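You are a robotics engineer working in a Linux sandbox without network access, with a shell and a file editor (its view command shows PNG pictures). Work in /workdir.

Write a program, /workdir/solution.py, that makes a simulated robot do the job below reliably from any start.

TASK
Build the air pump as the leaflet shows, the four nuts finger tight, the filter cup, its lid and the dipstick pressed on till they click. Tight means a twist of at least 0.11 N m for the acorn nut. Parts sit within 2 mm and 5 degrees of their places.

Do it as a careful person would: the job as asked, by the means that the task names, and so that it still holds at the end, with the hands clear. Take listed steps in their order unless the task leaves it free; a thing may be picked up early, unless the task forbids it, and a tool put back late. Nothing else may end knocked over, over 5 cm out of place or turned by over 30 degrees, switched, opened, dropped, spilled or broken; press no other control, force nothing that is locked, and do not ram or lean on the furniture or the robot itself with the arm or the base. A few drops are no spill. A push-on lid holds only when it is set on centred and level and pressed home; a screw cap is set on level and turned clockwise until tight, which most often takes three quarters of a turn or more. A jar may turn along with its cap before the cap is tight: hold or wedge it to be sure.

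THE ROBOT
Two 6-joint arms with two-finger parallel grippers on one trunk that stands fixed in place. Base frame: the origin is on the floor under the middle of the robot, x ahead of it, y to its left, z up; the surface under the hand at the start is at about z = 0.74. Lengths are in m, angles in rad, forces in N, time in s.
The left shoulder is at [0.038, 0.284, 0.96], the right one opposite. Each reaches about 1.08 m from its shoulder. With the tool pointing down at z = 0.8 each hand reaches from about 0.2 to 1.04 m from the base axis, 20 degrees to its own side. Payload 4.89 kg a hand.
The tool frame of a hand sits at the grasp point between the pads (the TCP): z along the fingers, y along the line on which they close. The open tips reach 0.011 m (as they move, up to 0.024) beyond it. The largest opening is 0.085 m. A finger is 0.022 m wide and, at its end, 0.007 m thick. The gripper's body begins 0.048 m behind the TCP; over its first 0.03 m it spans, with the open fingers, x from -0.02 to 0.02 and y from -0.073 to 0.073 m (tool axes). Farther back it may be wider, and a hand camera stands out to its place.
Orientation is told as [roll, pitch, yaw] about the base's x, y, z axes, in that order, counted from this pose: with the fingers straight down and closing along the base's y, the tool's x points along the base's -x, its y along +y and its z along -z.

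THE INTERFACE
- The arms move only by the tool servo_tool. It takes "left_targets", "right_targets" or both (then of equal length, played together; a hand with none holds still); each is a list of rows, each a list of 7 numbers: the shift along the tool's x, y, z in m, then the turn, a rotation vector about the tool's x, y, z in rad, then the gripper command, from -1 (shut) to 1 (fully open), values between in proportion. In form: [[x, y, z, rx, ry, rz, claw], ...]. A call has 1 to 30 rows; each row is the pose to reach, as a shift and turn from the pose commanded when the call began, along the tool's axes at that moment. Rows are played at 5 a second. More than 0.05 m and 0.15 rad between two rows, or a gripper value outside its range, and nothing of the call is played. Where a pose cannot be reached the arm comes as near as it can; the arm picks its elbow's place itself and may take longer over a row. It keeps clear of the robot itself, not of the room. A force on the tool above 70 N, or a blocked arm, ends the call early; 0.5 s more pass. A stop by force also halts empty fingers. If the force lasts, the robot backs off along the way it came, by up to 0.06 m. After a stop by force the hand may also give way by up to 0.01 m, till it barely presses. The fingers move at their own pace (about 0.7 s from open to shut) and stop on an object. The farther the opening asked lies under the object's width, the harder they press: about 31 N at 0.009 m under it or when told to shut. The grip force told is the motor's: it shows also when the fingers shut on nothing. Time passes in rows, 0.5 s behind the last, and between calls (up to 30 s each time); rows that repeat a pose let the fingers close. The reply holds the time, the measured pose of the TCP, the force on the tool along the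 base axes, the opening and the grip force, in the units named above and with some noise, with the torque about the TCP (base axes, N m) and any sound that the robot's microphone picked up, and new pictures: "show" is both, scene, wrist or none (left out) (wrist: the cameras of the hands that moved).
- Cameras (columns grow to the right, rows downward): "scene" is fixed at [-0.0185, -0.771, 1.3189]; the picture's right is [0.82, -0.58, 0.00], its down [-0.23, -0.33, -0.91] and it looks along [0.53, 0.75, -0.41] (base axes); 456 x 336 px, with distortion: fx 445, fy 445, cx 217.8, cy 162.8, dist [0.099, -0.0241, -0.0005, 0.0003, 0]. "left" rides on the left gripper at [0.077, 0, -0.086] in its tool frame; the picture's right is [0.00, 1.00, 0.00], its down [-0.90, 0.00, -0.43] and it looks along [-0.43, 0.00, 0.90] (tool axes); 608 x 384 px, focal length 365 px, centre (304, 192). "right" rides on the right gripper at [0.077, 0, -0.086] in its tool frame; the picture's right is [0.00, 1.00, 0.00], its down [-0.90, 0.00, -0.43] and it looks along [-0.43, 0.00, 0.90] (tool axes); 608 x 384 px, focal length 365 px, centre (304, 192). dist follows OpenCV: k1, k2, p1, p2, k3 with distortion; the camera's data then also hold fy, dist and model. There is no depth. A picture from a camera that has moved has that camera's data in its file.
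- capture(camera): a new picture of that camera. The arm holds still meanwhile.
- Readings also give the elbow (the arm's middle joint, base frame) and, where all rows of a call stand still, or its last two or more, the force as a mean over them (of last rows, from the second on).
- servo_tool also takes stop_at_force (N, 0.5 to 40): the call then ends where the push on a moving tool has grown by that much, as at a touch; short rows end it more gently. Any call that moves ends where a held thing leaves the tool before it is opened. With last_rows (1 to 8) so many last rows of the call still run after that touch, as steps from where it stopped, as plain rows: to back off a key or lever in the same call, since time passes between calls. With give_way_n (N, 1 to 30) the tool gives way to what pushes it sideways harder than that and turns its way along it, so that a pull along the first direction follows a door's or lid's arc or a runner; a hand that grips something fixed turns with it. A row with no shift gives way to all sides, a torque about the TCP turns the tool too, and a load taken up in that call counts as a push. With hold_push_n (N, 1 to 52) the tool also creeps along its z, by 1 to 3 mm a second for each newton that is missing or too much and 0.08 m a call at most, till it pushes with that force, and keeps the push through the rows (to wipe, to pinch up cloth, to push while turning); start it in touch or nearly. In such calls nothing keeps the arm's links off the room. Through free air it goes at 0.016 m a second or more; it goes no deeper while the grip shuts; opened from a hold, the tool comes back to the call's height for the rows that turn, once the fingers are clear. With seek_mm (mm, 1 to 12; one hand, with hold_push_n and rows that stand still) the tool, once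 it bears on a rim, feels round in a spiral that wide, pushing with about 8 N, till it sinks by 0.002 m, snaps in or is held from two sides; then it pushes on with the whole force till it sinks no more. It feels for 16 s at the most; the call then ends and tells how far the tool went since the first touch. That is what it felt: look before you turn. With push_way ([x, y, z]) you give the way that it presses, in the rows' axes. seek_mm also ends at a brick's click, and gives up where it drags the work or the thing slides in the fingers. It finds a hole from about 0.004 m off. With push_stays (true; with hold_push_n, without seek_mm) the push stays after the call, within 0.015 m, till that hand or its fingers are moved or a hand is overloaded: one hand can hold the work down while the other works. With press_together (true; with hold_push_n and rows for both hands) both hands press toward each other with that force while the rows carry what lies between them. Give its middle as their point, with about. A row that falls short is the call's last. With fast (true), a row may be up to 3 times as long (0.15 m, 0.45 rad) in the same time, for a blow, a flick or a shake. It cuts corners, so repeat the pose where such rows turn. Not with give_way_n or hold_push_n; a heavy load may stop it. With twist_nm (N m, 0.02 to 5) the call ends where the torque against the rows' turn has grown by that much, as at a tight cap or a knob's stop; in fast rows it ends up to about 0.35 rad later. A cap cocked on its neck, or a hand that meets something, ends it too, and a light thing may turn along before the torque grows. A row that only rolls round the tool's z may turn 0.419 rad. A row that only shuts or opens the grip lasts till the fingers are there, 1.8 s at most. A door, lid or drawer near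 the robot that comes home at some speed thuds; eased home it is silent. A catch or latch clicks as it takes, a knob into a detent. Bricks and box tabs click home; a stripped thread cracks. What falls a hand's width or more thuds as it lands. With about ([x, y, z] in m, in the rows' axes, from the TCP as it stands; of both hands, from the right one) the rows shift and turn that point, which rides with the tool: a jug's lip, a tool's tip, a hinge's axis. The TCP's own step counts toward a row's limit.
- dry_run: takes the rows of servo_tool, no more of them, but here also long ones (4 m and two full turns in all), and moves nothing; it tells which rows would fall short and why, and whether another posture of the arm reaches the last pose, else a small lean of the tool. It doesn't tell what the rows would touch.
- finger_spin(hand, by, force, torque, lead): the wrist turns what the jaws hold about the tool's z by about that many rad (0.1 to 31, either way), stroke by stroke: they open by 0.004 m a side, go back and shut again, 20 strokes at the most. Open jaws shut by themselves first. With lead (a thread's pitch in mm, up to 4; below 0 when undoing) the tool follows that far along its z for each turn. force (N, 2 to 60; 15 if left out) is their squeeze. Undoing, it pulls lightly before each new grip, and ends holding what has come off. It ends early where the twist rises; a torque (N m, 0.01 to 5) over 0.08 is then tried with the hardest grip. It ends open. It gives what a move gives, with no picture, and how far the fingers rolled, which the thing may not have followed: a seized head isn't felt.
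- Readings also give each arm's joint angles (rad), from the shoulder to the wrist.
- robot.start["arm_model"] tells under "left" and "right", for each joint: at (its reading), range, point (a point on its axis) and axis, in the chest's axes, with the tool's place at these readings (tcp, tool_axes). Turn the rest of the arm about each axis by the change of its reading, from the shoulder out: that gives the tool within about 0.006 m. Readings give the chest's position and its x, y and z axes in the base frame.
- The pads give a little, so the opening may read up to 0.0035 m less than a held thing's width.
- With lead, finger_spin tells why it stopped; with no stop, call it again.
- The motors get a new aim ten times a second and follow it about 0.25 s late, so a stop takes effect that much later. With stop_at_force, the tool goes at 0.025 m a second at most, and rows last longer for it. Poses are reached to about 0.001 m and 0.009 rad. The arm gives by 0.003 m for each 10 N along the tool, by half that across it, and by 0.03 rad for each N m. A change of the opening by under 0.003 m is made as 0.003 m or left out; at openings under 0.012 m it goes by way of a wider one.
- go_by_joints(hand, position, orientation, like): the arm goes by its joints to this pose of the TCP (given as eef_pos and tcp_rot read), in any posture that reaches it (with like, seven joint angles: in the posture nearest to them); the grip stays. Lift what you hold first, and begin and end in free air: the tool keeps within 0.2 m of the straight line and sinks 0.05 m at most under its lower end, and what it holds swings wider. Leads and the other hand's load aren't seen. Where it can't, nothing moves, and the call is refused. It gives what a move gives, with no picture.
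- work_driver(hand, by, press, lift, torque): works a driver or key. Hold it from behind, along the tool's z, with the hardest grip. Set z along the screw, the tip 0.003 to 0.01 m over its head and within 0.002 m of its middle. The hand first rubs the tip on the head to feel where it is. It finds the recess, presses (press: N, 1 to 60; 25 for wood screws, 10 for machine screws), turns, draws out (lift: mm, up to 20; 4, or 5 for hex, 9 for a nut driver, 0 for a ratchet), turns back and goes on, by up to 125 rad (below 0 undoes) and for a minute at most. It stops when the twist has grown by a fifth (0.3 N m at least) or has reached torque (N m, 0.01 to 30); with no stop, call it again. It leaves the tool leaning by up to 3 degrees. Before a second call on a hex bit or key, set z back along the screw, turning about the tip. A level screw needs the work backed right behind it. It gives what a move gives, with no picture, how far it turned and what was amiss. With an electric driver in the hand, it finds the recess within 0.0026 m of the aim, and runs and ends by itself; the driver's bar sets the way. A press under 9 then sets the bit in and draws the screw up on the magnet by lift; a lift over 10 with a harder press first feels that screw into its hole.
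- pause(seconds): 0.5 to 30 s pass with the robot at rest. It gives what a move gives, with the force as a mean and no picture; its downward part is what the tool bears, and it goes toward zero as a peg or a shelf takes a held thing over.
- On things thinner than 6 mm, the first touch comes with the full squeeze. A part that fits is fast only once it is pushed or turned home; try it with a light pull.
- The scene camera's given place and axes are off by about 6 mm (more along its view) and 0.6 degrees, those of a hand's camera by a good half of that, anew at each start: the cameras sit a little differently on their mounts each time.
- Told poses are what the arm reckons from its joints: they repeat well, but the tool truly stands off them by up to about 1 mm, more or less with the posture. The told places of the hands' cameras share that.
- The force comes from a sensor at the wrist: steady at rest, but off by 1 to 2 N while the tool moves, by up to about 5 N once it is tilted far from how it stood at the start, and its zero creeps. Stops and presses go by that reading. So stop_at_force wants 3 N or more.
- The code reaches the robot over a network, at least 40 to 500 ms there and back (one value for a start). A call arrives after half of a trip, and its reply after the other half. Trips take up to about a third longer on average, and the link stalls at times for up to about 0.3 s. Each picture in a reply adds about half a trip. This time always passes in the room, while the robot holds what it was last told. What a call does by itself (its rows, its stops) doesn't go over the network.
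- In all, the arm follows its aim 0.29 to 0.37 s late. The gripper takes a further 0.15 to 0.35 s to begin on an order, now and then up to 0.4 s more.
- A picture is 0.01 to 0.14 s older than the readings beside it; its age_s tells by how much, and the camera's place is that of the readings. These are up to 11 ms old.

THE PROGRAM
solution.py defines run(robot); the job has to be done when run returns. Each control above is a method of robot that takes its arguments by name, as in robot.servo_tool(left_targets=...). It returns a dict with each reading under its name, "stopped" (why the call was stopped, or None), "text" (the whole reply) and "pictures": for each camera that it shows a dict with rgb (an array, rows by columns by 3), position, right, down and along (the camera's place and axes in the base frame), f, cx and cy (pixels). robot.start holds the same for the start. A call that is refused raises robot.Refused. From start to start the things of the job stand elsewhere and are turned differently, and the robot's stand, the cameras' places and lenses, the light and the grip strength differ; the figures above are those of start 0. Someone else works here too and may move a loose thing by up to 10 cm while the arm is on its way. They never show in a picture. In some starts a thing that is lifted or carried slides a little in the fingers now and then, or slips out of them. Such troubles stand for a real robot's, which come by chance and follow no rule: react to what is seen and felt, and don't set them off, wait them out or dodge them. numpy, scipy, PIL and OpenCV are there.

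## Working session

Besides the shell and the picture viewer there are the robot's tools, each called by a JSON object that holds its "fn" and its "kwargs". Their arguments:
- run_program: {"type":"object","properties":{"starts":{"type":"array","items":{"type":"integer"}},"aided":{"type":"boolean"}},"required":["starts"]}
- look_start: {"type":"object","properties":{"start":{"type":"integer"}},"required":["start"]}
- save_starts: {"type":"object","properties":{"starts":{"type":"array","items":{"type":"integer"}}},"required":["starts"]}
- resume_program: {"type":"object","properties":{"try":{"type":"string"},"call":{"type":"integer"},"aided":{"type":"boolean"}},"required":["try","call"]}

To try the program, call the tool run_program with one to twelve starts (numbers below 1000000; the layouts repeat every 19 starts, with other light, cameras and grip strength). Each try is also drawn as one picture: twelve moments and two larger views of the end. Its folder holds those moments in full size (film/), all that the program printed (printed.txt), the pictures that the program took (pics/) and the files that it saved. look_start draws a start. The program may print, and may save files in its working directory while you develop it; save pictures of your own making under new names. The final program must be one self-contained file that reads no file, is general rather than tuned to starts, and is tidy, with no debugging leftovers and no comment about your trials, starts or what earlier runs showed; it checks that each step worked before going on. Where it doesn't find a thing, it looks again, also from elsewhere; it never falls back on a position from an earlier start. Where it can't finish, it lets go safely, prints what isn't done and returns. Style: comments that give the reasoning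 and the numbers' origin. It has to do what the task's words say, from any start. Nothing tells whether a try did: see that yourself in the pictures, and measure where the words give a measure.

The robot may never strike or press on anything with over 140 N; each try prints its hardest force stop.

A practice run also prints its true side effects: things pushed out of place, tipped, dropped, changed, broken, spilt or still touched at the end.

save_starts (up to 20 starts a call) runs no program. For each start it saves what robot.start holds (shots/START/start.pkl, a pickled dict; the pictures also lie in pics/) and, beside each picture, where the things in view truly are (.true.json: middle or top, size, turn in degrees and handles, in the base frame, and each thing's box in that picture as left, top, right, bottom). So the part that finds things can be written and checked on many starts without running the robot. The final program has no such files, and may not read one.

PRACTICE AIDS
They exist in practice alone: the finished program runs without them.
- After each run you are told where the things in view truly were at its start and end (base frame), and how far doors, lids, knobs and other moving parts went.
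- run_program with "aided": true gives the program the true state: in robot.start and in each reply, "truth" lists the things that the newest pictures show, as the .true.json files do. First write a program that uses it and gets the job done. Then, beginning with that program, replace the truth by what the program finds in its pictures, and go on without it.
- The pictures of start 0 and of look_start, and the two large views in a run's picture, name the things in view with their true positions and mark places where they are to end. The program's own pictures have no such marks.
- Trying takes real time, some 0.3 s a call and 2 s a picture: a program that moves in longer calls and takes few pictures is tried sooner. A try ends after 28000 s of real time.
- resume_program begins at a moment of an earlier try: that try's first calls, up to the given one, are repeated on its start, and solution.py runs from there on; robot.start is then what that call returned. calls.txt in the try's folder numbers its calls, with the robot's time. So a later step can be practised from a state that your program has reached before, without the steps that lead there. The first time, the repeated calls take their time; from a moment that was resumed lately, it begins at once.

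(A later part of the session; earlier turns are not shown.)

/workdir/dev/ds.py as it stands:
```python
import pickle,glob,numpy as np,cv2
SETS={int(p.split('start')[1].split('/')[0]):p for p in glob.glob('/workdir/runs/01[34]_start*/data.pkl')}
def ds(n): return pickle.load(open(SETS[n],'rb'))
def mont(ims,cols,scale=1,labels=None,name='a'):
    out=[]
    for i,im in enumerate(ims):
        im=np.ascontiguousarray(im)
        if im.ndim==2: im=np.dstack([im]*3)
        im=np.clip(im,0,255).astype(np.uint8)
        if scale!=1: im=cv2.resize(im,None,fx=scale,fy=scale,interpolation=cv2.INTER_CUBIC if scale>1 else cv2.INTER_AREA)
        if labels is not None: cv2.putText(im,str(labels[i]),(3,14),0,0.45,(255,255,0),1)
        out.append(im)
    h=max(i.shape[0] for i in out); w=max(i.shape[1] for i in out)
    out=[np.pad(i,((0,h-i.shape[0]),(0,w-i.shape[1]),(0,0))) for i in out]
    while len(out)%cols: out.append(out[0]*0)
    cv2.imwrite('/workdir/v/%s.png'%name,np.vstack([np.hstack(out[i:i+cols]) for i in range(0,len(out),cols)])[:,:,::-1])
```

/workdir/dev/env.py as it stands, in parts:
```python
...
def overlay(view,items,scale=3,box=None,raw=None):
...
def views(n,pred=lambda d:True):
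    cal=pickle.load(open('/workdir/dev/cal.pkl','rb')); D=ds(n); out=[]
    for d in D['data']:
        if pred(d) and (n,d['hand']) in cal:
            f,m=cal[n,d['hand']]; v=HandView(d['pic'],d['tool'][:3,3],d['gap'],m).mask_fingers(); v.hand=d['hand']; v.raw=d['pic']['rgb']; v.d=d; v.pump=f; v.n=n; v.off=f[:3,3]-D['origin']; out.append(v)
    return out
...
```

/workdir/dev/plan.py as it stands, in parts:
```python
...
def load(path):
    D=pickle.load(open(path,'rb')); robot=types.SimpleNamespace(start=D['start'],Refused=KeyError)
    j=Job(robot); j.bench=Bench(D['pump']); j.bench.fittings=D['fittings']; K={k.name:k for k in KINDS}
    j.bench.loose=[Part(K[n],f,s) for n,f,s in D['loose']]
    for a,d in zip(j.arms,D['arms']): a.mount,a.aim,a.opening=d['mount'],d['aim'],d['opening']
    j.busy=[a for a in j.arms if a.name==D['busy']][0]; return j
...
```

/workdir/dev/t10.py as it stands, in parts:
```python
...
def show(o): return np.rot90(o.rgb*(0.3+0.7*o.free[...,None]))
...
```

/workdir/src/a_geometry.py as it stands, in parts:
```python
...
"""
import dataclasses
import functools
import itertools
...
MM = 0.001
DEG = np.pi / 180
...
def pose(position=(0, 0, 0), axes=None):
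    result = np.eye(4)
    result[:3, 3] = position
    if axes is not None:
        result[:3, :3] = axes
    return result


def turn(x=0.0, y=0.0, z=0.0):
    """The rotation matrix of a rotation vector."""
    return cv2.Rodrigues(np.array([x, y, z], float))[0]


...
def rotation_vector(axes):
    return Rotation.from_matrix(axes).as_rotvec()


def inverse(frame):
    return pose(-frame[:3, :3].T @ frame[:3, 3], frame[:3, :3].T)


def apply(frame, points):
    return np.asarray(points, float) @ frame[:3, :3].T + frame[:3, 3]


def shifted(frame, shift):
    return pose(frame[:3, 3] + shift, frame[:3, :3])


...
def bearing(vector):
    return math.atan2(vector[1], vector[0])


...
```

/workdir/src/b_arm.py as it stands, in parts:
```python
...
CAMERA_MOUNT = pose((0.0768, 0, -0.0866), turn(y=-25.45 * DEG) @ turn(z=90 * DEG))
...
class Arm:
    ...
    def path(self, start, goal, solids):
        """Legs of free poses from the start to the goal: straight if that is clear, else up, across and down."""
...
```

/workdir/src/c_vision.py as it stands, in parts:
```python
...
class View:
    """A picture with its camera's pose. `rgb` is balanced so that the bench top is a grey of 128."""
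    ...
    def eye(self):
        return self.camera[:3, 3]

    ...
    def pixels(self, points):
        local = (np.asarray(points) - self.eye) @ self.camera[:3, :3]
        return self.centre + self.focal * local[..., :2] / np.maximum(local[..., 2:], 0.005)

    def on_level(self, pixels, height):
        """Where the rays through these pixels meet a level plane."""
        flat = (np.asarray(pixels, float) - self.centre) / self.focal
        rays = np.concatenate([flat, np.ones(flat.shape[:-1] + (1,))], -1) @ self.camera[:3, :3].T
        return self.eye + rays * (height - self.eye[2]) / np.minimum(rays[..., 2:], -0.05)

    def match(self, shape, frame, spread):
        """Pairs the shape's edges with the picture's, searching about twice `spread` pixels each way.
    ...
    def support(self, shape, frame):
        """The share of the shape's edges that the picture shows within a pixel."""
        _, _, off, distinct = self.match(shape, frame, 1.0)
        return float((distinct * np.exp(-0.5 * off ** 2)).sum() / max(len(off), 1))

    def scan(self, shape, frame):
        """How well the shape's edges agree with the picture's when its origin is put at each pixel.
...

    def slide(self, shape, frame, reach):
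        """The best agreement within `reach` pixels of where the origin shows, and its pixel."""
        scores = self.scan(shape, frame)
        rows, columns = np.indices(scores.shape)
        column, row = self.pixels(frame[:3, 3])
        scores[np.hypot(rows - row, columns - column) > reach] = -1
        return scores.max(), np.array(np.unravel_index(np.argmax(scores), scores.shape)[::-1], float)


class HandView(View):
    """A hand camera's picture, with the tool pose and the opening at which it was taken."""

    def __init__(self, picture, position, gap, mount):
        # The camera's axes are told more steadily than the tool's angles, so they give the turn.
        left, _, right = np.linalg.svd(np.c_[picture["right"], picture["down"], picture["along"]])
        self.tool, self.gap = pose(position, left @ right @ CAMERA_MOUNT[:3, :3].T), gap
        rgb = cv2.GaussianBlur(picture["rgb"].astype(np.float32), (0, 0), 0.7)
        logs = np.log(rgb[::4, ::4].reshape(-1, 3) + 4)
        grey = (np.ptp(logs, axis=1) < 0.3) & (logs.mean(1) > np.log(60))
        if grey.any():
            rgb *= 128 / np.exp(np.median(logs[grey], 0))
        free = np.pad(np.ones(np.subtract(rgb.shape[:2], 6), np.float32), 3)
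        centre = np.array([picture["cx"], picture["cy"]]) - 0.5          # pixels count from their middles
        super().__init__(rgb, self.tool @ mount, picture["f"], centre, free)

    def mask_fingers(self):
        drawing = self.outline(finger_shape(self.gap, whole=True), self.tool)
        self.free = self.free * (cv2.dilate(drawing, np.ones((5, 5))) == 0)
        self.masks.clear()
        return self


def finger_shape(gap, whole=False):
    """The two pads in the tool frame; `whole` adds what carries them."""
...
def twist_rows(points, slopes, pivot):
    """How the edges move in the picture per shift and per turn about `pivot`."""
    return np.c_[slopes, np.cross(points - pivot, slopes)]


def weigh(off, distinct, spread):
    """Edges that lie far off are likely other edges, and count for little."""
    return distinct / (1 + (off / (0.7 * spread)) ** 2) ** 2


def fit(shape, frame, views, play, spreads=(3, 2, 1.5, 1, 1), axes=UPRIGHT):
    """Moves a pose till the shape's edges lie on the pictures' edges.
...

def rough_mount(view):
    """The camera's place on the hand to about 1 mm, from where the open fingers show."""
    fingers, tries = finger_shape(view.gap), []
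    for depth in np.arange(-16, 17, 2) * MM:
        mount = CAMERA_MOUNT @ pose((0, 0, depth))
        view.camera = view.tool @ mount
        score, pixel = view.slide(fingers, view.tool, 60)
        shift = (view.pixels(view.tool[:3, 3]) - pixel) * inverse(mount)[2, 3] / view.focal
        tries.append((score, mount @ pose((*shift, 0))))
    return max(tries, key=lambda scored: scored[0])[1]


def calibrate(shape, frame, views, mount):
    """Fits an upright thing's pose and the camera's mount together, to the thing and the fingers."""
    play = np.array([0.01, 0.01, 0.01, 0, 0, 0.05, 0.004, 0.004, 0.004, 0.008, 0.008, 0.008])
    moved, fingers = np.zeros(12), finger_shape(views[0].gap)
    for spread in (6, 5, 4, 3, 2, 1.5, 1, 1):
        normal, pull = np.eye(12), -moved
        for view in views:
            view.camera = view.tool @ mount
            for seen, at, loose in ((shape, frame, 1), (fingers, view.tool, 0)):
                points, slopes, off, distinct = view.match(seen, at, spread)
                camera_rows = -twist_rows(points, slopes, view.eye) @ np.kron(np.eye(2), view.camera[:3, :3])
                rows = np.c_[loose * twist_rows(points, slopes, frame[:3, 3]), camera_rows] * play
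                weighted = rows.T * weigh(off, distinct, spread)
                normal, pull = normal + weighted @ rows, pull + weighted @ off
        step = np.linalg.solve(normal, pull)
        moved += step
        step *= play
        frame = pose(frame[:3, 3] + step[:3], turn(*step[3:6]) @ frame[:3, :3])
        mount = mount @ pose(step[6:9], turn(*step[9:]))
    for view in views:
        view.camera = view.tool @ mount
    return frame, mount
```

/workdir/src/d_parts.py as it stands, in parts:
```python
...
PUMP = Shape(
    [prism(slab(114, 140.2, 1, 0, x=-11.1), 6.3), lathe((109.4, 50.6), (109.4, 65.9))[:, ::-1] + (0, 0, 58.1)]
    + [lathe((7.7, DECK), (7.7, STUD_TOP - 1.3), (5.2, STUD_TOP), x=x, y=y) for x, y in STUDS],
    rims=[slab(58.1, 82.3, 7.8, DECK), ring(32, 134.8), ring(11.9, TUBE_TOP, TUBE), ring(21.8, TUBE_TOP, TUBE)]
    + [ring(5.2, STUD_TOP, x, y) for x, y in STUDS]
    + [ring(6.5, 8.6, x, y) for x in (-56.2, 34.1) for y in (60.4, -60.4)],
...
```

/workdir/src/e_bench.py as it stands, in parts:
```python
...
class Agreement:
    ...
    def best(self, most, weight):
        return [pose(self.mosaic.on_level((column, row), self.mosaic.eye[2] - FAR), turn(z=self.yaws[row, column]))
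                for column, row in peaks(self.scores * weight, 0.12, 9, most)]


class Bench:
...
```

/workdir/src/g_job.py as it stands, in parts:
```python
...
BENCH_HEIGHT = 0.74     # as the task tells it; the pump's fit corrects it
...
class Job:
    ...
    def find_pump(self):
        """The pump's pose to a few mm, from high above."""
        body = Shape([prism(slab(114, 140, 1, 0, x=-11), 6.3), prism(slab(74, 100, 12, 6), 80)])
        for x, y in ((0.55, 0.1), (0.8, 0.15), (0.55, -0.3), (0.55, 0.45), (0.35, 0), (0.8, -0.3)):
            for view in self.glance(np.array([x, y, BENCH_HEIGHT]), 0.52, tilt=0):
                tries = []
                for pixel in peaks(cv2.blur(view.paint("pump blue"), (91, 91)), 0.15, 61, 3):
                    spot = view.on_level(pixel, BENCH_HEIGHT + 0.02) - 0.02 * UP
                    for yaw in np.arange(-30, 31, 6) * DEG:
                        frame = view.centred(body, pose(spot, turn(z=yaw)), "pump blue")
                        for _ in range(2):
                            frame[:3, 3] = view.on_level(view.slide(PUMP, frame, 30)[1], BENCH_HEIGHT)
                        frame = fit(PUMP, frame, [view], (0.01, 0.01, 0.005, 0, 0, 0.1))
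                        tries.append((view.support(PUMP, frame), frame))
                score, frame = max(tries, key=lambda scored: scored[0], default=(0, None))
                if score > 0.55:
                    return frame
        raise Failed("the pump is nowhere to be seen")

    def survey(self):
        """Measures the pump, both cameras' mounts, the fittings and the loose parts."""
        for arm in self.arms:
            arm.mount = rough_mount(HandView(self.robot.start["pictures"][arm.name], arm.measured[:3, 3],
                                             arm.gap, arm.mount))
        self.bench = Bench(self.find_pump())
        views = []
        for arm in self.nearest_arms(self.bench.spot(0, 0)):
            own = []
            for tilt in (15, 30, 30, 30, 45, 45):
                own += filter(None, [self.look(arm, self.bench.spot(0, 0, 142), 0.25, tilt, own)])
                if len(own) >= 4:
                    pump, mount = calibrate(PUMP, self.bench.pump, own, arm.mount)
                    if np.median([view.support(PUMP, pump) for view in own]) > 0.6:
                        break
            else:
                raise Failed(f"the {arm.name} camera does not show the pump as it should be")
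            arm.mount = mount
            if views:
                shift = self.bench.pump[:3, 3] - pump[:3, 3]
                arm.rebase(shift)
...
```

```bash
cd /workdir/dev && cat > t23.py <<'E'
from env import *
ims=[]
for n in (9,13):
    P=pickle.load(open('/workdir/runs/018_start%d/pics.pkl'%n,'rb'))
    print([(p['tag'],p['hand']) for p in P])
    own=[HandView(p['pic'],p['position'],p['gap'],p['mount']) for p in P if p['hand']=='left' and p['tag']=='survey']
    pump0=P[-1]['pump']; print(pump0[:3,3],(inverse(CAMERA_MOUNT)@P[-1]['mount'])[:3,3]*1000)
    pump,mount=calibrate(PUMP,pump0,own,P[-1]['mount'])
    print(pump[:3,3],(inverse(CAMERA_MOUNT)@mount)[:3,3]*1000,rotation_vector((inverse(CAMERA_MOUNT)@mount)[:3,:3])*1000,[round(v.support(PUMP,pump),2) for v in own],[round(v.support(finger_shape(v.gap),v.tool),2) for v in own],own[0].faint)
    ims+=[overlay(v,[(PUMP,pump),(finger_shape(v.gap),v.tool)],1,'all') for v in own[:2]]
cv2.imwrite('/workdir/v/a.png',np.vstack([np.hstack(ims[:2]),np.hstack(ims[2:])])[...,::-1])
E
python3 t23.py | cut -c1-250
```

```text
[('find_pump', 'left'), ('survey', 'left'), ('survey', 'left'), ('survey', 'left'), ('survey', 'left'), ('survey', 'left'), ('survey', 'left')]
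[ 0.44 -0.07  0.74] [ 3.37 -0.15 -6.  ]
[ 0.44 -0.07  0.74] [ 1.32 -1.24 -5.69] [-11.61  13.74  -0.74] [0.55, 0.6, 0.5, 0.53, 0.57, 0.65] [0.51, 0.5, 0.49, 0.5, 0.53, 0.49] 3.8267210721969604
[('find_pump', 'left'), ('survey', 'left'), ('survey', 'left'), ('survey', 'left'), ('survey', 'left'), ('survey', 'left'), ('survey', 'left')]
[ 0.59 -0.02  0.75] [ 2.29 -0.64  0.  ]
[ 0.59 -0.02  0.74] [ 2.47 -1.85  0.17] [-14.44   0.69  11.42] [0.76, 0.25, 0.42, 0.36, 0.58, 0.36] [0.55, 0.54, 0.53, 0.56, 0.51, 0.53] 5.07625937461853
```

View /workdir/v/a.png

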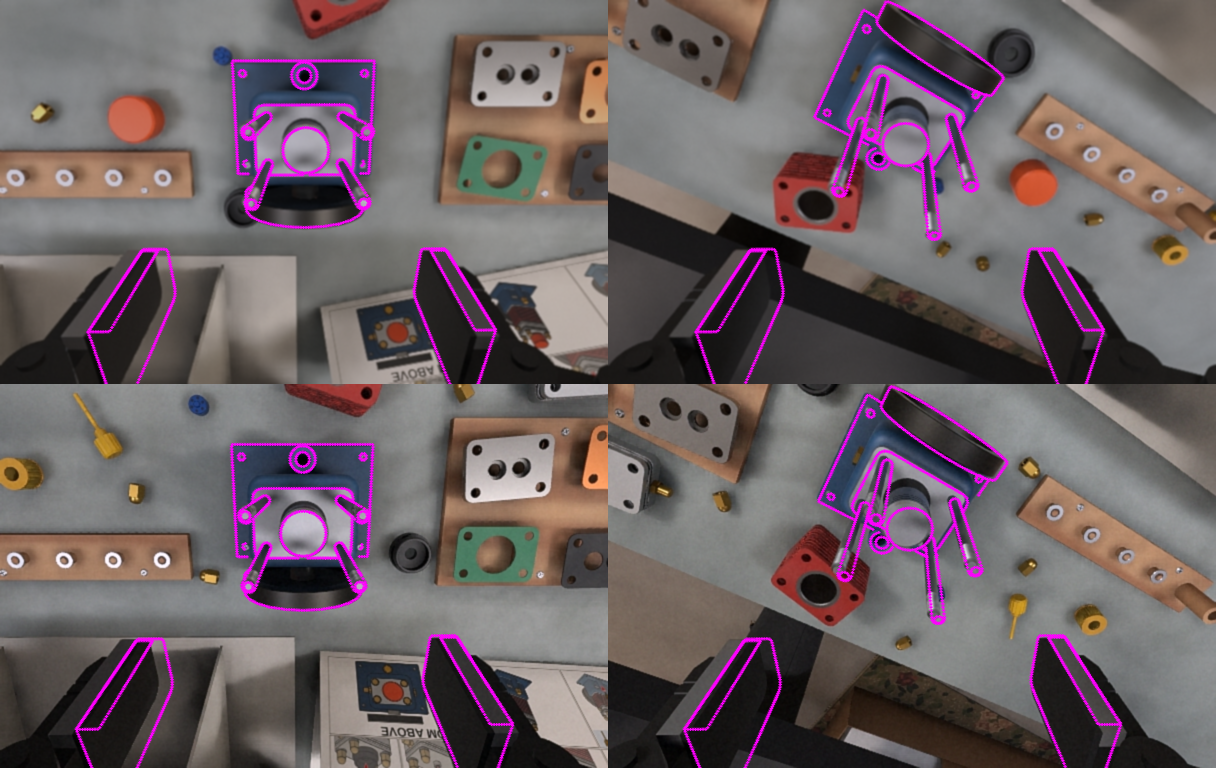

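```bash
cd /workdir && python3 - <<'E'
p='src/c_vision.py'; s=open(p).read()
a=s.index('def calibrate(')
s=s[:a]+'''def calibrate(shape, frame, views, mount):
    """Fits an upright thing's pose and the camera's mount together, to the thing and the fingers."""
    def alone(view, seen, at):
        """The pose that suits this one view, sought over a wide range."""
        shift = view.slide(seen, at, 25)[1] - view.pixels(at[:3, 3])
        depth = (at[:3, 3] - view.eye) @ view.camera[:3, 2]
        at = shifted(at, view.camera[:3, :2] @ shift * depth / view.focal)
        return fit(seen, at, [view], (0.005, 0.005, 0.005, 0.01, 0.01, 0.01), (3, 2, 1.5, 1))

    play = np.array([0.01, 0.01, 0.01, 0, 0, 0.05, 0.004, 0.004, 0.004, 0.008, 0.008, 0.008])
    moved, fingers = np.zeros(12), finger_shape(views[0].gap)
    for number, spread in enumerate((1.5, 1.5, 2, 1.5, 1, 1, 1)):
        normal, pull = np.eye(12), -moved
        for view in views:
            view.camera = view.tool @ mount
            for seen, at, loose in ((shape, frame, 1), (fingers, view.tool, 0)):
                # At first the outline may lie nearer to wrong edges than to its own, so these are
                # picked where it suits each view alone.
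                suited = alone(view, seen, at) if number < 2 and loose else at
                points, slopes, off, distinct = view.match(seen, suited, spread)
                drawn = apply(at @ inverse(suited), points)
                camera_rows = -twist_rows(drawn, slopes, view.eye) @ np.kron(np.eye(2), view.camera[:3, :3])
                rows = np.c_[loose * twist_rows(drawn, slopes, frame[:3, 3]), camera_rows] * play
                weighted = rows.T * weigh(off, distinct, spread)
                normal, pull = normal + weighted @ rows, pull + weighted @ (off + ((points - drawn) * slopes).sum(1))
        step = np.linalg.solve(normal, pull)
        moved += step
        step *= play
        frame = pose(frame[:3, 3] + step[:3], turn(*step[3:6]) @ frame[:3, :3])
        mount = mount @ pose(step[6:9], turn(*step[9:]))
    for view in views:
        view.camera = view.tool @ mount
    return frame, mount
'''
open(p,'w').write(s)
E
cd dev && cat > t24.py <<'E'
from env import *
from multiprocessing import Pool
def one(path):
    P=pickle.load(open(path+'/pics.pkl','rb')); out=[]
    for hand in ('left','right'):
        Q=[p for p in P if p['hand']==hand and p['tag']=='survey'][:4]
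        if not Q: continue
        own=[HandView(p['pic'],p['position'],p['gap'],p['mount']) for p in Q]
        t=time.time(); pump,mount=calibrate(PUMP,Q[0]['pump'],own,Q[0]['mount']); o=pump[:3,3]*1000; d=inverse(CAMERA_MOUNT)@mount
        out.append('%s %-5s err %s yaw %5.2f mount %s %s moved %s sup %s fin %.2f %.1fs'%(path[-7:],hand,(o-np.round(o/10)*10).round(1),bearing(pump[:3,0])/DEG,(d[:3,3]*1000).round(1),(rotation_vector(d[:3,:3])*1000).round(0),((inverse(Q[0]['mount'])@mount)[:3,3]*1000).round(1),np.round([v.support(PUMP,pump) for v in own],2),np.mean([v.support(finger_shape(v.gap),v.tool) for v in own]),time.time()-t))
    return out
with Pool(2) as p:
    for o in p.imap(one,sorted(glob.glob('/workdir/runs/018_*')+glob.glob('/workdir/runs/016_*'))): print('\n'.join(o))
E
OMP_NUM_THREADS=1 python3 t24.py | sed 's/  */ /g' | cut -c1-160
```

```text
_start2 left err [ 0.3 -0.3 0.6] yaw -0.03 mount [-2.1 -3.7 0.8] [-6. 2. -3.] moved [-0.4 -0.7 0.8] sup [0.89 0.88 0.87 0.84] fin 0.90 2.8s
_start2 right err [-0.3 0.5 0.3] yaw 0.03 mount [-2.9 0.5 -8.3] [-6. -1. 2.] moved [ 0.5 -0.7 -0.3] sup [0.85 0.85 0.81 0.8 ] fin 0.78 2.6s
_start4 left err [ 0.2 -0.6 0.5] yaw 0.07 mount [-1.5 0.1 -2.2] [ 2. -2. -3.] moved [ 0.2 0.4 -0.2] sup [0.87 0.86 0.84 0.84] fin 0.84 2.5s
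_start4 right err [-0.5 -0.6 0.2] yaw 0.03 mount [ 0.3 -0.9 -6. ] [-1. 0. 3.] moved [ 0.2 -0.1 0. ] sup [0.85 0.85 0.76 0.81] fin 0.82 2.2s
_start6 left err [-0.5 -0.1 -0.3] yaw -0.05 mount [ 0.6 -3.7 2.8] [-0. 2. 2.] moved [-0.2 -0.1 0.8] sup [0.84 0.83 0.78 0.76] fin 0.86 2.2s
_start6 right err [-0.2 -0.4 0.4] yaw -0.05 mount [ 2.7 -2.4 3.4] [-4. 0. -2.] moved [-0.4 0. -0.6] sup [0.87 0.87 0.81 0.8 ] fin 0.89 2.1s
_start7 left err [ 0.4 -0.5 0.6] yaw 0.01 mount [ 1.4 -1.9 6.4] [-4. 3. 3.] moved [-0.2 -0.4 0.4] sup [0.9 0.85 0.87 0.85] fin 0.90 3.7s
_start7 right err [-0. -0.4 0.4] yaw 0.04 mount [-2.3 -0.2 4.8] [ 1. 0. -3.] moved [ 0.2 -0.1 0.8] sup [0.86 0.9 0.83 0.83] fin 0.87 2.2s
_start0 left err [-0.1 -0.5 0.6] yaw -0.00 mount [ 1.3 -2.3 1.8] [-2. 2. 2.] moved [-0.1 0.2 -0.2] sup [0.84 0.84 0.81 0.76] fin 0.84 2.0s
_start0 right err [ 0.4 -0.4 0.7] yaw -0.11 mount [1.7 0.5 2.5] [-1. 2. -3.] moved [-0.5 -0.4 0.5] sup [0.83 0.85 0.81 0.81] fin 0.85 2.8s
_start1 left err [-0.1 0.2 0.1] yaw 0.14 mount [ 1.6 -3.9 3.4] [-1. -1. 11.] moved [ 0.8 -0.2 1.4] sup [0.85 0.82 0.78 0.83] fin 0.86 3.3s
_start1 right err [-0.5 0.3 0.4] yaw 0.17 mount [3. 0.7 2. ] [-3. 1. -0.] moved [-0.4 -0.4 0. ] sup [0.87 0.87 0.8 0.83] fin 0.85 2.4s
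start10 left err [-0.1 0.2 1.4] yaw -0.11 mount [ 1.3 -2. -4.4] [-4. 10. 7.] moved [-0.8 -0.5 1.6] sup [0.65 0.69 0.62 0.61] fin 0.42 2.2s
start10 right err [-0.1 -0.2 -0.1] yaw -0.04 mount [ 0.2 -4.5 -1.6] [ -3. -10. -2.] moved [1. 0.1 0.4] sup [0.83 0.83 0.8 0.78] fin 0.84 2.4s
start11 left err [ 0.2 -0.3 0.5] yaw -0.02 mount [ 2. -1. 9.] [-5. 1. 4.] moved [-0.1 -0.8 1. ] sup [0.85 0.85 0.83 0.8 ] fin 0.86 2.2s
start11 right err [ 0.2 -0.1 0.5] yaw -0.04 mount [ 4.2 2. -5.3] [-4. -2. 6.] moved [ 0.5 -0.7 0.7] sup [0.86 0.88 0.81 0.83] fin 0.82 2.2s
start12 left err [0.9 0.3 1. ] yaw 0.00 mount [ 2.2 -0.6 -7.4] [-5. -0. 2.] moved [ 0.1 -0.5 0.6] sup [0.87 0.83 0.81 0.82] fin 0.81 2.8s
start12 right err [0.2 0.1 0.9] yaw -0.03 mount [0.9 0.5 2.2] [-1. -3. -2.] moved [ 0.2 -0.3 0.2] sup [0.88 0.84 0.78 0.88] fin 0.86 1.9s
start13 left err [0.2 0. 0.7] yaw -0.19 mount [ 3.1 -1.2 3.4] [-11. 4. 8.] moved [ 0.8 -0.6 3.4] sup [0.8 0.79 0.73 0.71] fin 0.43 2.7s
start14 left err [ 0.4 -0.6 0.3] yaw 0.03 mount [-2.5 -3.4 -3.2] [-4. 2. -2.] moved [-0.1 -0.3 0.8] sup [0.85 0.86 0.82 0.77] fin 0.85 2.3s
start14 right err [ 0.1 -0.2 0.2] yaw 0.09 mount [ 0.3 -2.7 -0.5] [-4. -2. 0.] moved [ 0.1 0.1 -0.5] sup [0.8 0.8 0.75 0.76] fin 0.84 2.5s
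start15 left err [-0.7 -1.2 0.2] yaw -0.16 mount [ 2.9 -0.3 -2.3] [-1. 1. -2.] moved [-0.7 -0. -0.3] sup [0.82 0.82 0.78 0.79] fin 0.82 2.2s
start15 right err [-1. 0.1 0.3] yaw 0.02 mount [-1.8 -2.9 7.8] [-5. 2. -0.] moved [ 0.1 0.2 -0.2] sup [0.82 0.85 0.81 0.78] fin 0.87 2.2s
_start3 left err [-0.1 -0.6 0.1] yaw 0.13 mount [ 3. -1.9 -2.9] [ 5. 0. -1.] moved [-0.3 0.2 1.1] sup [0.83 0.84 0.78 0.78] fin 0.78 2.4s
_start3 right err [ 0.6 -0.2 1.2] yaw -0.01 mount [ 0.4 -1.1 -2.2] [-5. 3. 5.] moved [-0.1 -0.1 -0.2] sup [0.86 0.89 0.86 0.82] fin 0.85 2.3s
_start5 left err [-0. 0. 0.4] yaw -0.00 mount [-1.4 2.3 11.1] [-2. 6. 2.] moved [-0.2 -0. -0.9] sup [0.91 0.89 0.85 0.88] fin 0.89 2.5s
_start5 right err [-0.1 -0.2 0.2] yaw 0.06 mount [ 1.5 1.5 -4. ] [-6. 0. -6.] moved [-0.6 -0.8 0. ] sup [0.88 0.85 0.77 0.78] fin 0.80 2.4s
_start8 left err [-0.2 0.3 -0.3] yaw -0.10 mount [-6.9 -4.1 0.5] [ 4. -1. 2.] moved [-0.9 -0.3 -3.5] sup [0.87 0.85 0.85 0.82] fin 0.60 2.0s
_start8 right err [ 0.4 0.1 -0. ] yaw -0.05 mount [ 0. -0.5 0.1] [-8. 3. -3.] moved [-0.4 -0.8 0.1] sup [0.77 0.83 0.77 0.78] fin 0.83 2.5s
_start9 left err [-0.2 -0.1 0.8] yaw -0.20 mount [ 2.5 -1.5 -4.4] [-11. 9. 5.] moved [-0.8 -1.3 1.6] sup [0.59 0.67 0.62 0.61] fin 0.40 2.3s
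```

```bash
cd /workdir && python3 - <<'E'
p='src/c_vision.py'; s=open(p).read()
s=s.replace('''def rough_mount(view):
    """The camera's place on the hand to about 1 mm, from where the open fingers show."""
    fingers, tries = finger_shape(view.gap), []
''','''def rough_mount(views):
    """The camera's place on the hand to about 1 mm, from where the open fingers show."""
    # The fingers stay where they are from view to view, while the edges behind them average out.
    view = copy.copy(views[0])
    view.grain = np.mean([each.grain for each in views], 0)
    fingers, tries = finger_shape(view.gap), []
''')
s=s.replace('def calibrate(shape, frame, views, mount):','def calibrate(shape, frame, views):')
s=s.replace("    moved, fingers = np.zeros(12), finger_shape(views[0].gap)\n","    moved, fingers, mount = np.zeros(12), finger_shape(views[0].gap), rough_mount(views)\n")
open(p,'w').write(s)
p='src/a_geometry.py'; s=open(p).read()
s=s.replace('import dataclasses\n','import copy\nimport dataclasses\n'); open(p,'w').write(s)
p='src/g_job.py'; s=open(p).read()
a=s.index("        for arm in self.arms:\n            arm.mount = rough_mount("); b=s.index("        self.bench = Bench(self.find_pump())")
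s=s[:a]+s[b:]
s=s.replace("calibrate(PUMP, self.bench.pump, own, arm.mount)","calibrate(PUMP, self.bench.pump, own)")
open(p,'w').write(s)
E
cd dev; sed -i "s/own,Q\[0\]\['mount'\]); o=/own); o=/" t24.py; OMP_NUM_THREADS=1 python3 t24.py | sed 's/  */ /g' | cut -c1-160 | awk '{ if ($(NF-1)<0.79 || $0 ~ /start(8|9|10|13) left/) print }'
```

```text
_start2 right err [-0.3 0.5 0.3] yaw 0.03 mount [-2.9 0.5 -8.3] [-6. -1. 2.] moved [ 0.5 -0.7 -0.3] sup [0.85 0.85 0.81 0.8 ] fin 0.78 3.0s
start10 left err [-0.2 0.2 0.1] yaw 0.05 mount [4.3 0.5 0.2] [9. 0. 3.] moved [2.2 2. 6.2] sup [0.88 0.85 0.85 0.83] fin 0.85 3.8s
start13 left err [0.2 0. 0.7] yaw -0.19 mount [ 3.1 -1.2 3.4] [-11. 4. 8.] moved [ 0.8 -0.6 3.4] sup [0.8 0.79 0.73 0.71] fin 0.43 3.4s
_start8 left err [-0.2 0.3 -0.3] yaw -0.10 mount [-6.9 -4.1 0.5] [ 4. -1. 2.] moved [-0.9 -0.3 -3.5] sup [0.87 0.85 0.85 0.82] fin 0.60 3.8s
_start9 left err [-0.2 -0.1 0.8] yaw -0.20 mount [ 2.5 -1.5 -4.4] [-11. 9. 5.] moved [-0.8 -1.3 1.6] sup [0.59 0.67 0.62 0.61] fin 0.40 3.5s
```

```bash
cd /workdir/dev && cat > t25.py <<'E'
from env import *
ims=[]
for n in (9,13,8):
    P=pickle.load(open('/workdir/runs/018_start%d/pics.pkl'%n,'rb'))
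    own=[HandView(p['pic'],p['position'],p['gap'],CAMERA_MOUNT) for p in P if p['hand']=='left' and p['tag']=='survey'][:4]
    view=copy.copy(own[0]); view.grain=np.mean([v.grain for v in own],0); F=finger_shape(view.gap); print(view.gap,view.focal)
    for roll in (-.015,0,.015):
        r=[]
        for depth in np.arange(-16,17,2)*MM:
            view.camera=view.tool@CAMERA_MOUNT@pose((0,0,depth),turn(z=roll)); r.append(view.slide(F,view.tool,60)[0])
        print(np.round(r,2))
    view.camera=view.tool@rough_mount(own); m=np.mean([v.rgb for v in own],0)
    im=overlay(view,[(F,view.tool)],2,'all',raw=255*(m/255)**.5); ims.append(im[470:])
cv2.imwrite('/workdir/v/a.png',np.vstack(ims)[...,::-1])
E
python3 t25.py | cut -c1-250
```

```text
0.0851 364.8
[0.24 0.27 0.3  0.32 0.41 0.45 0.39 0.42 0.48 0.45 0.39 0.38 0.34 0.33 0.31 0.28 0.26]
[0.23 0.28 0.31 0.31 0.35 0.46 0.41 0.38 0.44 0.39 0.36 0.33 0.32 0.31 0.3  0.27 0.25]
[0.22 0.25 0.28 0.29 0.32 0.37 0.39 0.35 0.34 0.33 0.31 0.29 0.27 0.28 0.29 0.26 0.24]
0.0853 364.8
[0.18 0.19 0.21 0.24 0.26 0.29 0.31 0.38 0.36 0.35 0.4  0.41 0.36 0.32 0.31 0.28 0.26]
[0.17 0.19 0.21 0.23 0.26 0.28 0.29 0.34 0.39 0.34 0.34 0.37 0.31 0.31 0.28 0.26 0.26]
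[0.18 0.2  0.2  0.22 0.23 0.25 0.27 0.29 0.34 0.31 0.28 0.28 0.28 0.25 0.24 0.23 0.24]
0.0853 364.8
[0.18 0.21 0.22 0.22 0.23 0.25 0.25 0.25 0.25 0.26 0.25 0.25 0.24 0.25 0.26 0.22 0.21]
[0.21 0.22 0.25 0.25 0.28 0.3  0.27 0.28 0.3  0.29 0.33 0.28 0.27 0.28 0.26 0.23 0.21]
[0.23 0.25 0.27 0.29 0.33 0.31 0.28 0.32 0.34 0.31 0.33 0.33 0.29 0.29 0.26 0.22 0.2 ]
```

View /workdir/v/a.png

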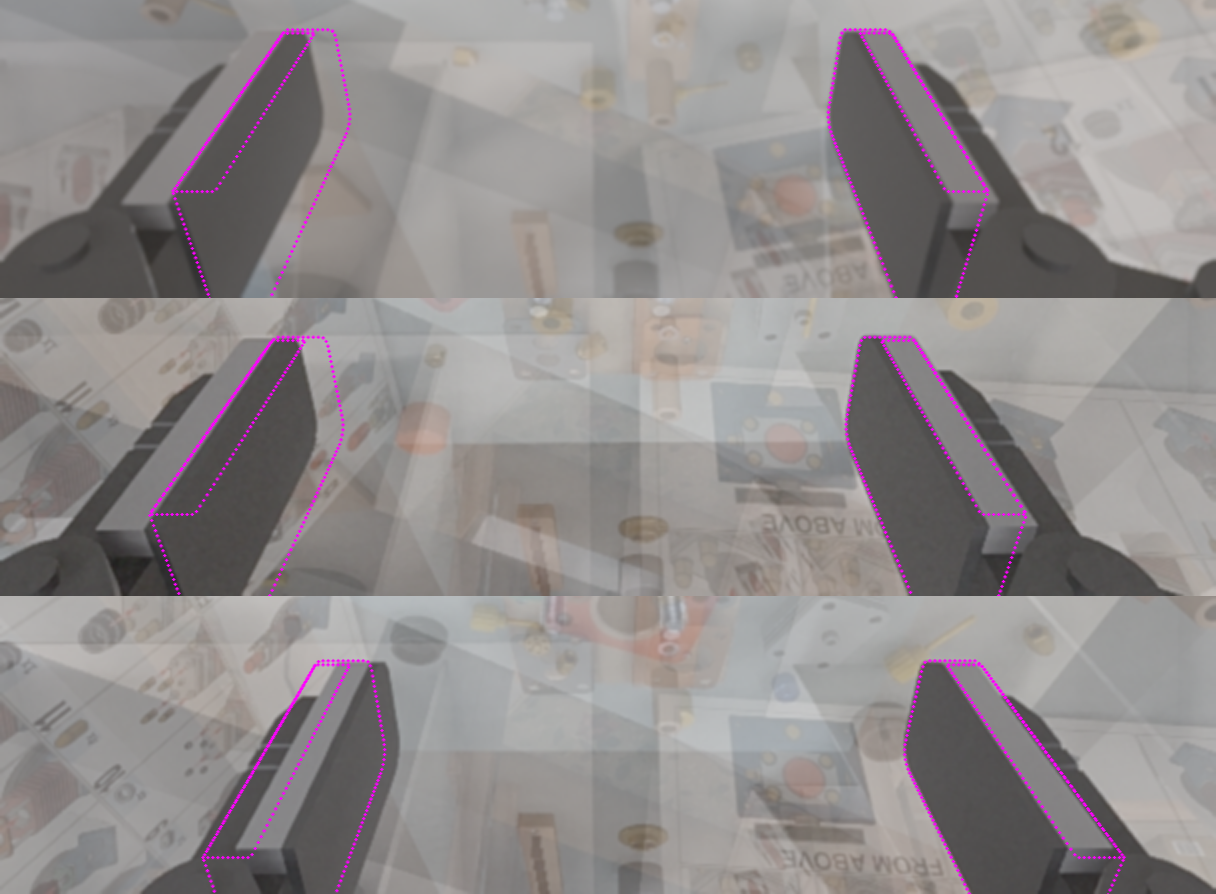

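```bash
cd /workdir && python3 - <<'E'
p='src/c_vision.py'; s=open(p).read()
a=s.index('def rough_mount('); b=s.index('    play = np.array([0.01, 0.01, 0.01, 0, 0, 0.05')
s=s[:a]+'''def rough_mount(views):
    """The camera's place on the hand to about 1 mm, from where the open fingers show."""
    # The fingers stay where they are from view to view, while the edges behind them fade in the mean.
    first = views[0]
    view = View(np.mean([each.rgb for each in views], 0), np.eye(4), first.focal, first.centre, first.free)
    fingers, tries = finger_shape(first.gap), []
    for depth in np.arange(-18, 19, 2) * MM:
        tool = view.slide(fingers, view.slide(fingers, pose((0, 0, depth)) @ inverse(CAMERA_MOUNT), 60), 15)
        tries.append(fit(fingers, tool, [view], (0.003, 0.003, 0.003, 0, 0, 0.005), (4, 3, 2, 1.5, 1)))
    return inverse(max(tries, key=lambda tool: view.support(fingers, tool)))


def calibrate(shape, frame, views):
    """Fits an upright thing's pose and the camera's mount together, to the thing and the fingers."""
'''+s[b:]
s=s.replace('''                suited = alone(view, seen, at) if number < 2 and loose else at
''','''                suited = at
                if number < 2 and loose:
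                    suited = fit(seen, view.slide(seen, at, 25), [view], (0.005,) * 3 + (0.01,) * 3)
''')
a=s.index('    def slide('); b=s.index('class HandView')
s=s[:a]+'''    def slide(self, shape, frame, reach):
        """The pose shifted across the picture, by up to `reach` pixels, to where its edges agree best."""
        scores = self.scan(shape, frame)
        shifts = np.dstack(np.indices(scores.shape)[::-1]) - self.pixels(frame[:3, 3])
        near = np.linalg.norm(shifts, axis=2) <= reach
        if not near.any():
            return frame
        depth = (frame[:3, 3] - self.eye) @ self.camera[:3, 2]
        return shifted(frame, self.camera[:3, :2] @ shifts[near][scores[near].argmax()] * depth / self.focal)


'''+s[b:]
open(p,'w').write(s)
p='src/a_geometry.py'; s=open(p).read()
s=s.replace('import copy\n',''); open(p,'w').write(s)
p='src/g_job.py'; s=open(p).read()
s=s.replace('''                            frame[:3, 3] = view.on_level(view.slide(PUMP, frame, 30)[1], BENCH_HEIGHT)
''','''                            frame[:3, 3] = view.on_level(view.pixels(view.slide(PUMP, frame, 30)[:3, 3]), BENCH_HEIGHT)
''')
open(p,'w').write(s)
E
cd dev; OMP_NUM_THREADS=1 python3 t24.py | sed 's/  */ /g' | cut -c1-160 | awk '{ if ($(NF-1)<0.79 || $0 ~ /start(8|9|10|13) left/) print }'
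```

```text
_start2 right err [-0.3 0.5 0.3] yaw 0.02 mount [-2.9 0.5 -8.3] [-6. -1. 2.] moved [ 0.5 -0.7 -0.3] sup [0.85 0.85 0.81 0.8 ] fin 0.78 6.2s
start10 left err [-0.2 0.2 0.1] yaw 0.05 mount [4.3 0.5 0.2] [9. 0. 3.] moved [2.2 2. 6.2] sup [0.88 0.85 0.85 0.83] fin 0.85 6.6s
start13 left err [ 0.2 -0. 0.1] yaw -0.10 mount [ 4.7 -0.1 6. ] [-6. -1. 5.] moved [2.4 0.6 6. ] sup [0.89 0.85 0.83 0.83] fin 0.85 6.2s
_start8 left err [-0.2 0.3 -0.2] yaw 0.03 mount [-7.7 -4.5 0. ] [2. 1. 0.] moved [-1.7 -0.6 -4. ] sup [0.86 0.86 0.85 0.81] fin 0.90 6.5s
_start9 left err [-0.2 -0.1 -0.3] yaw -0.06 mount [5.5 1.2 0.4] [ 2. -0. 1.] moved [2.1 1.3 6.4] sup [0.84 0.82 0.8 0.81] fin 0.83 6.4s
```

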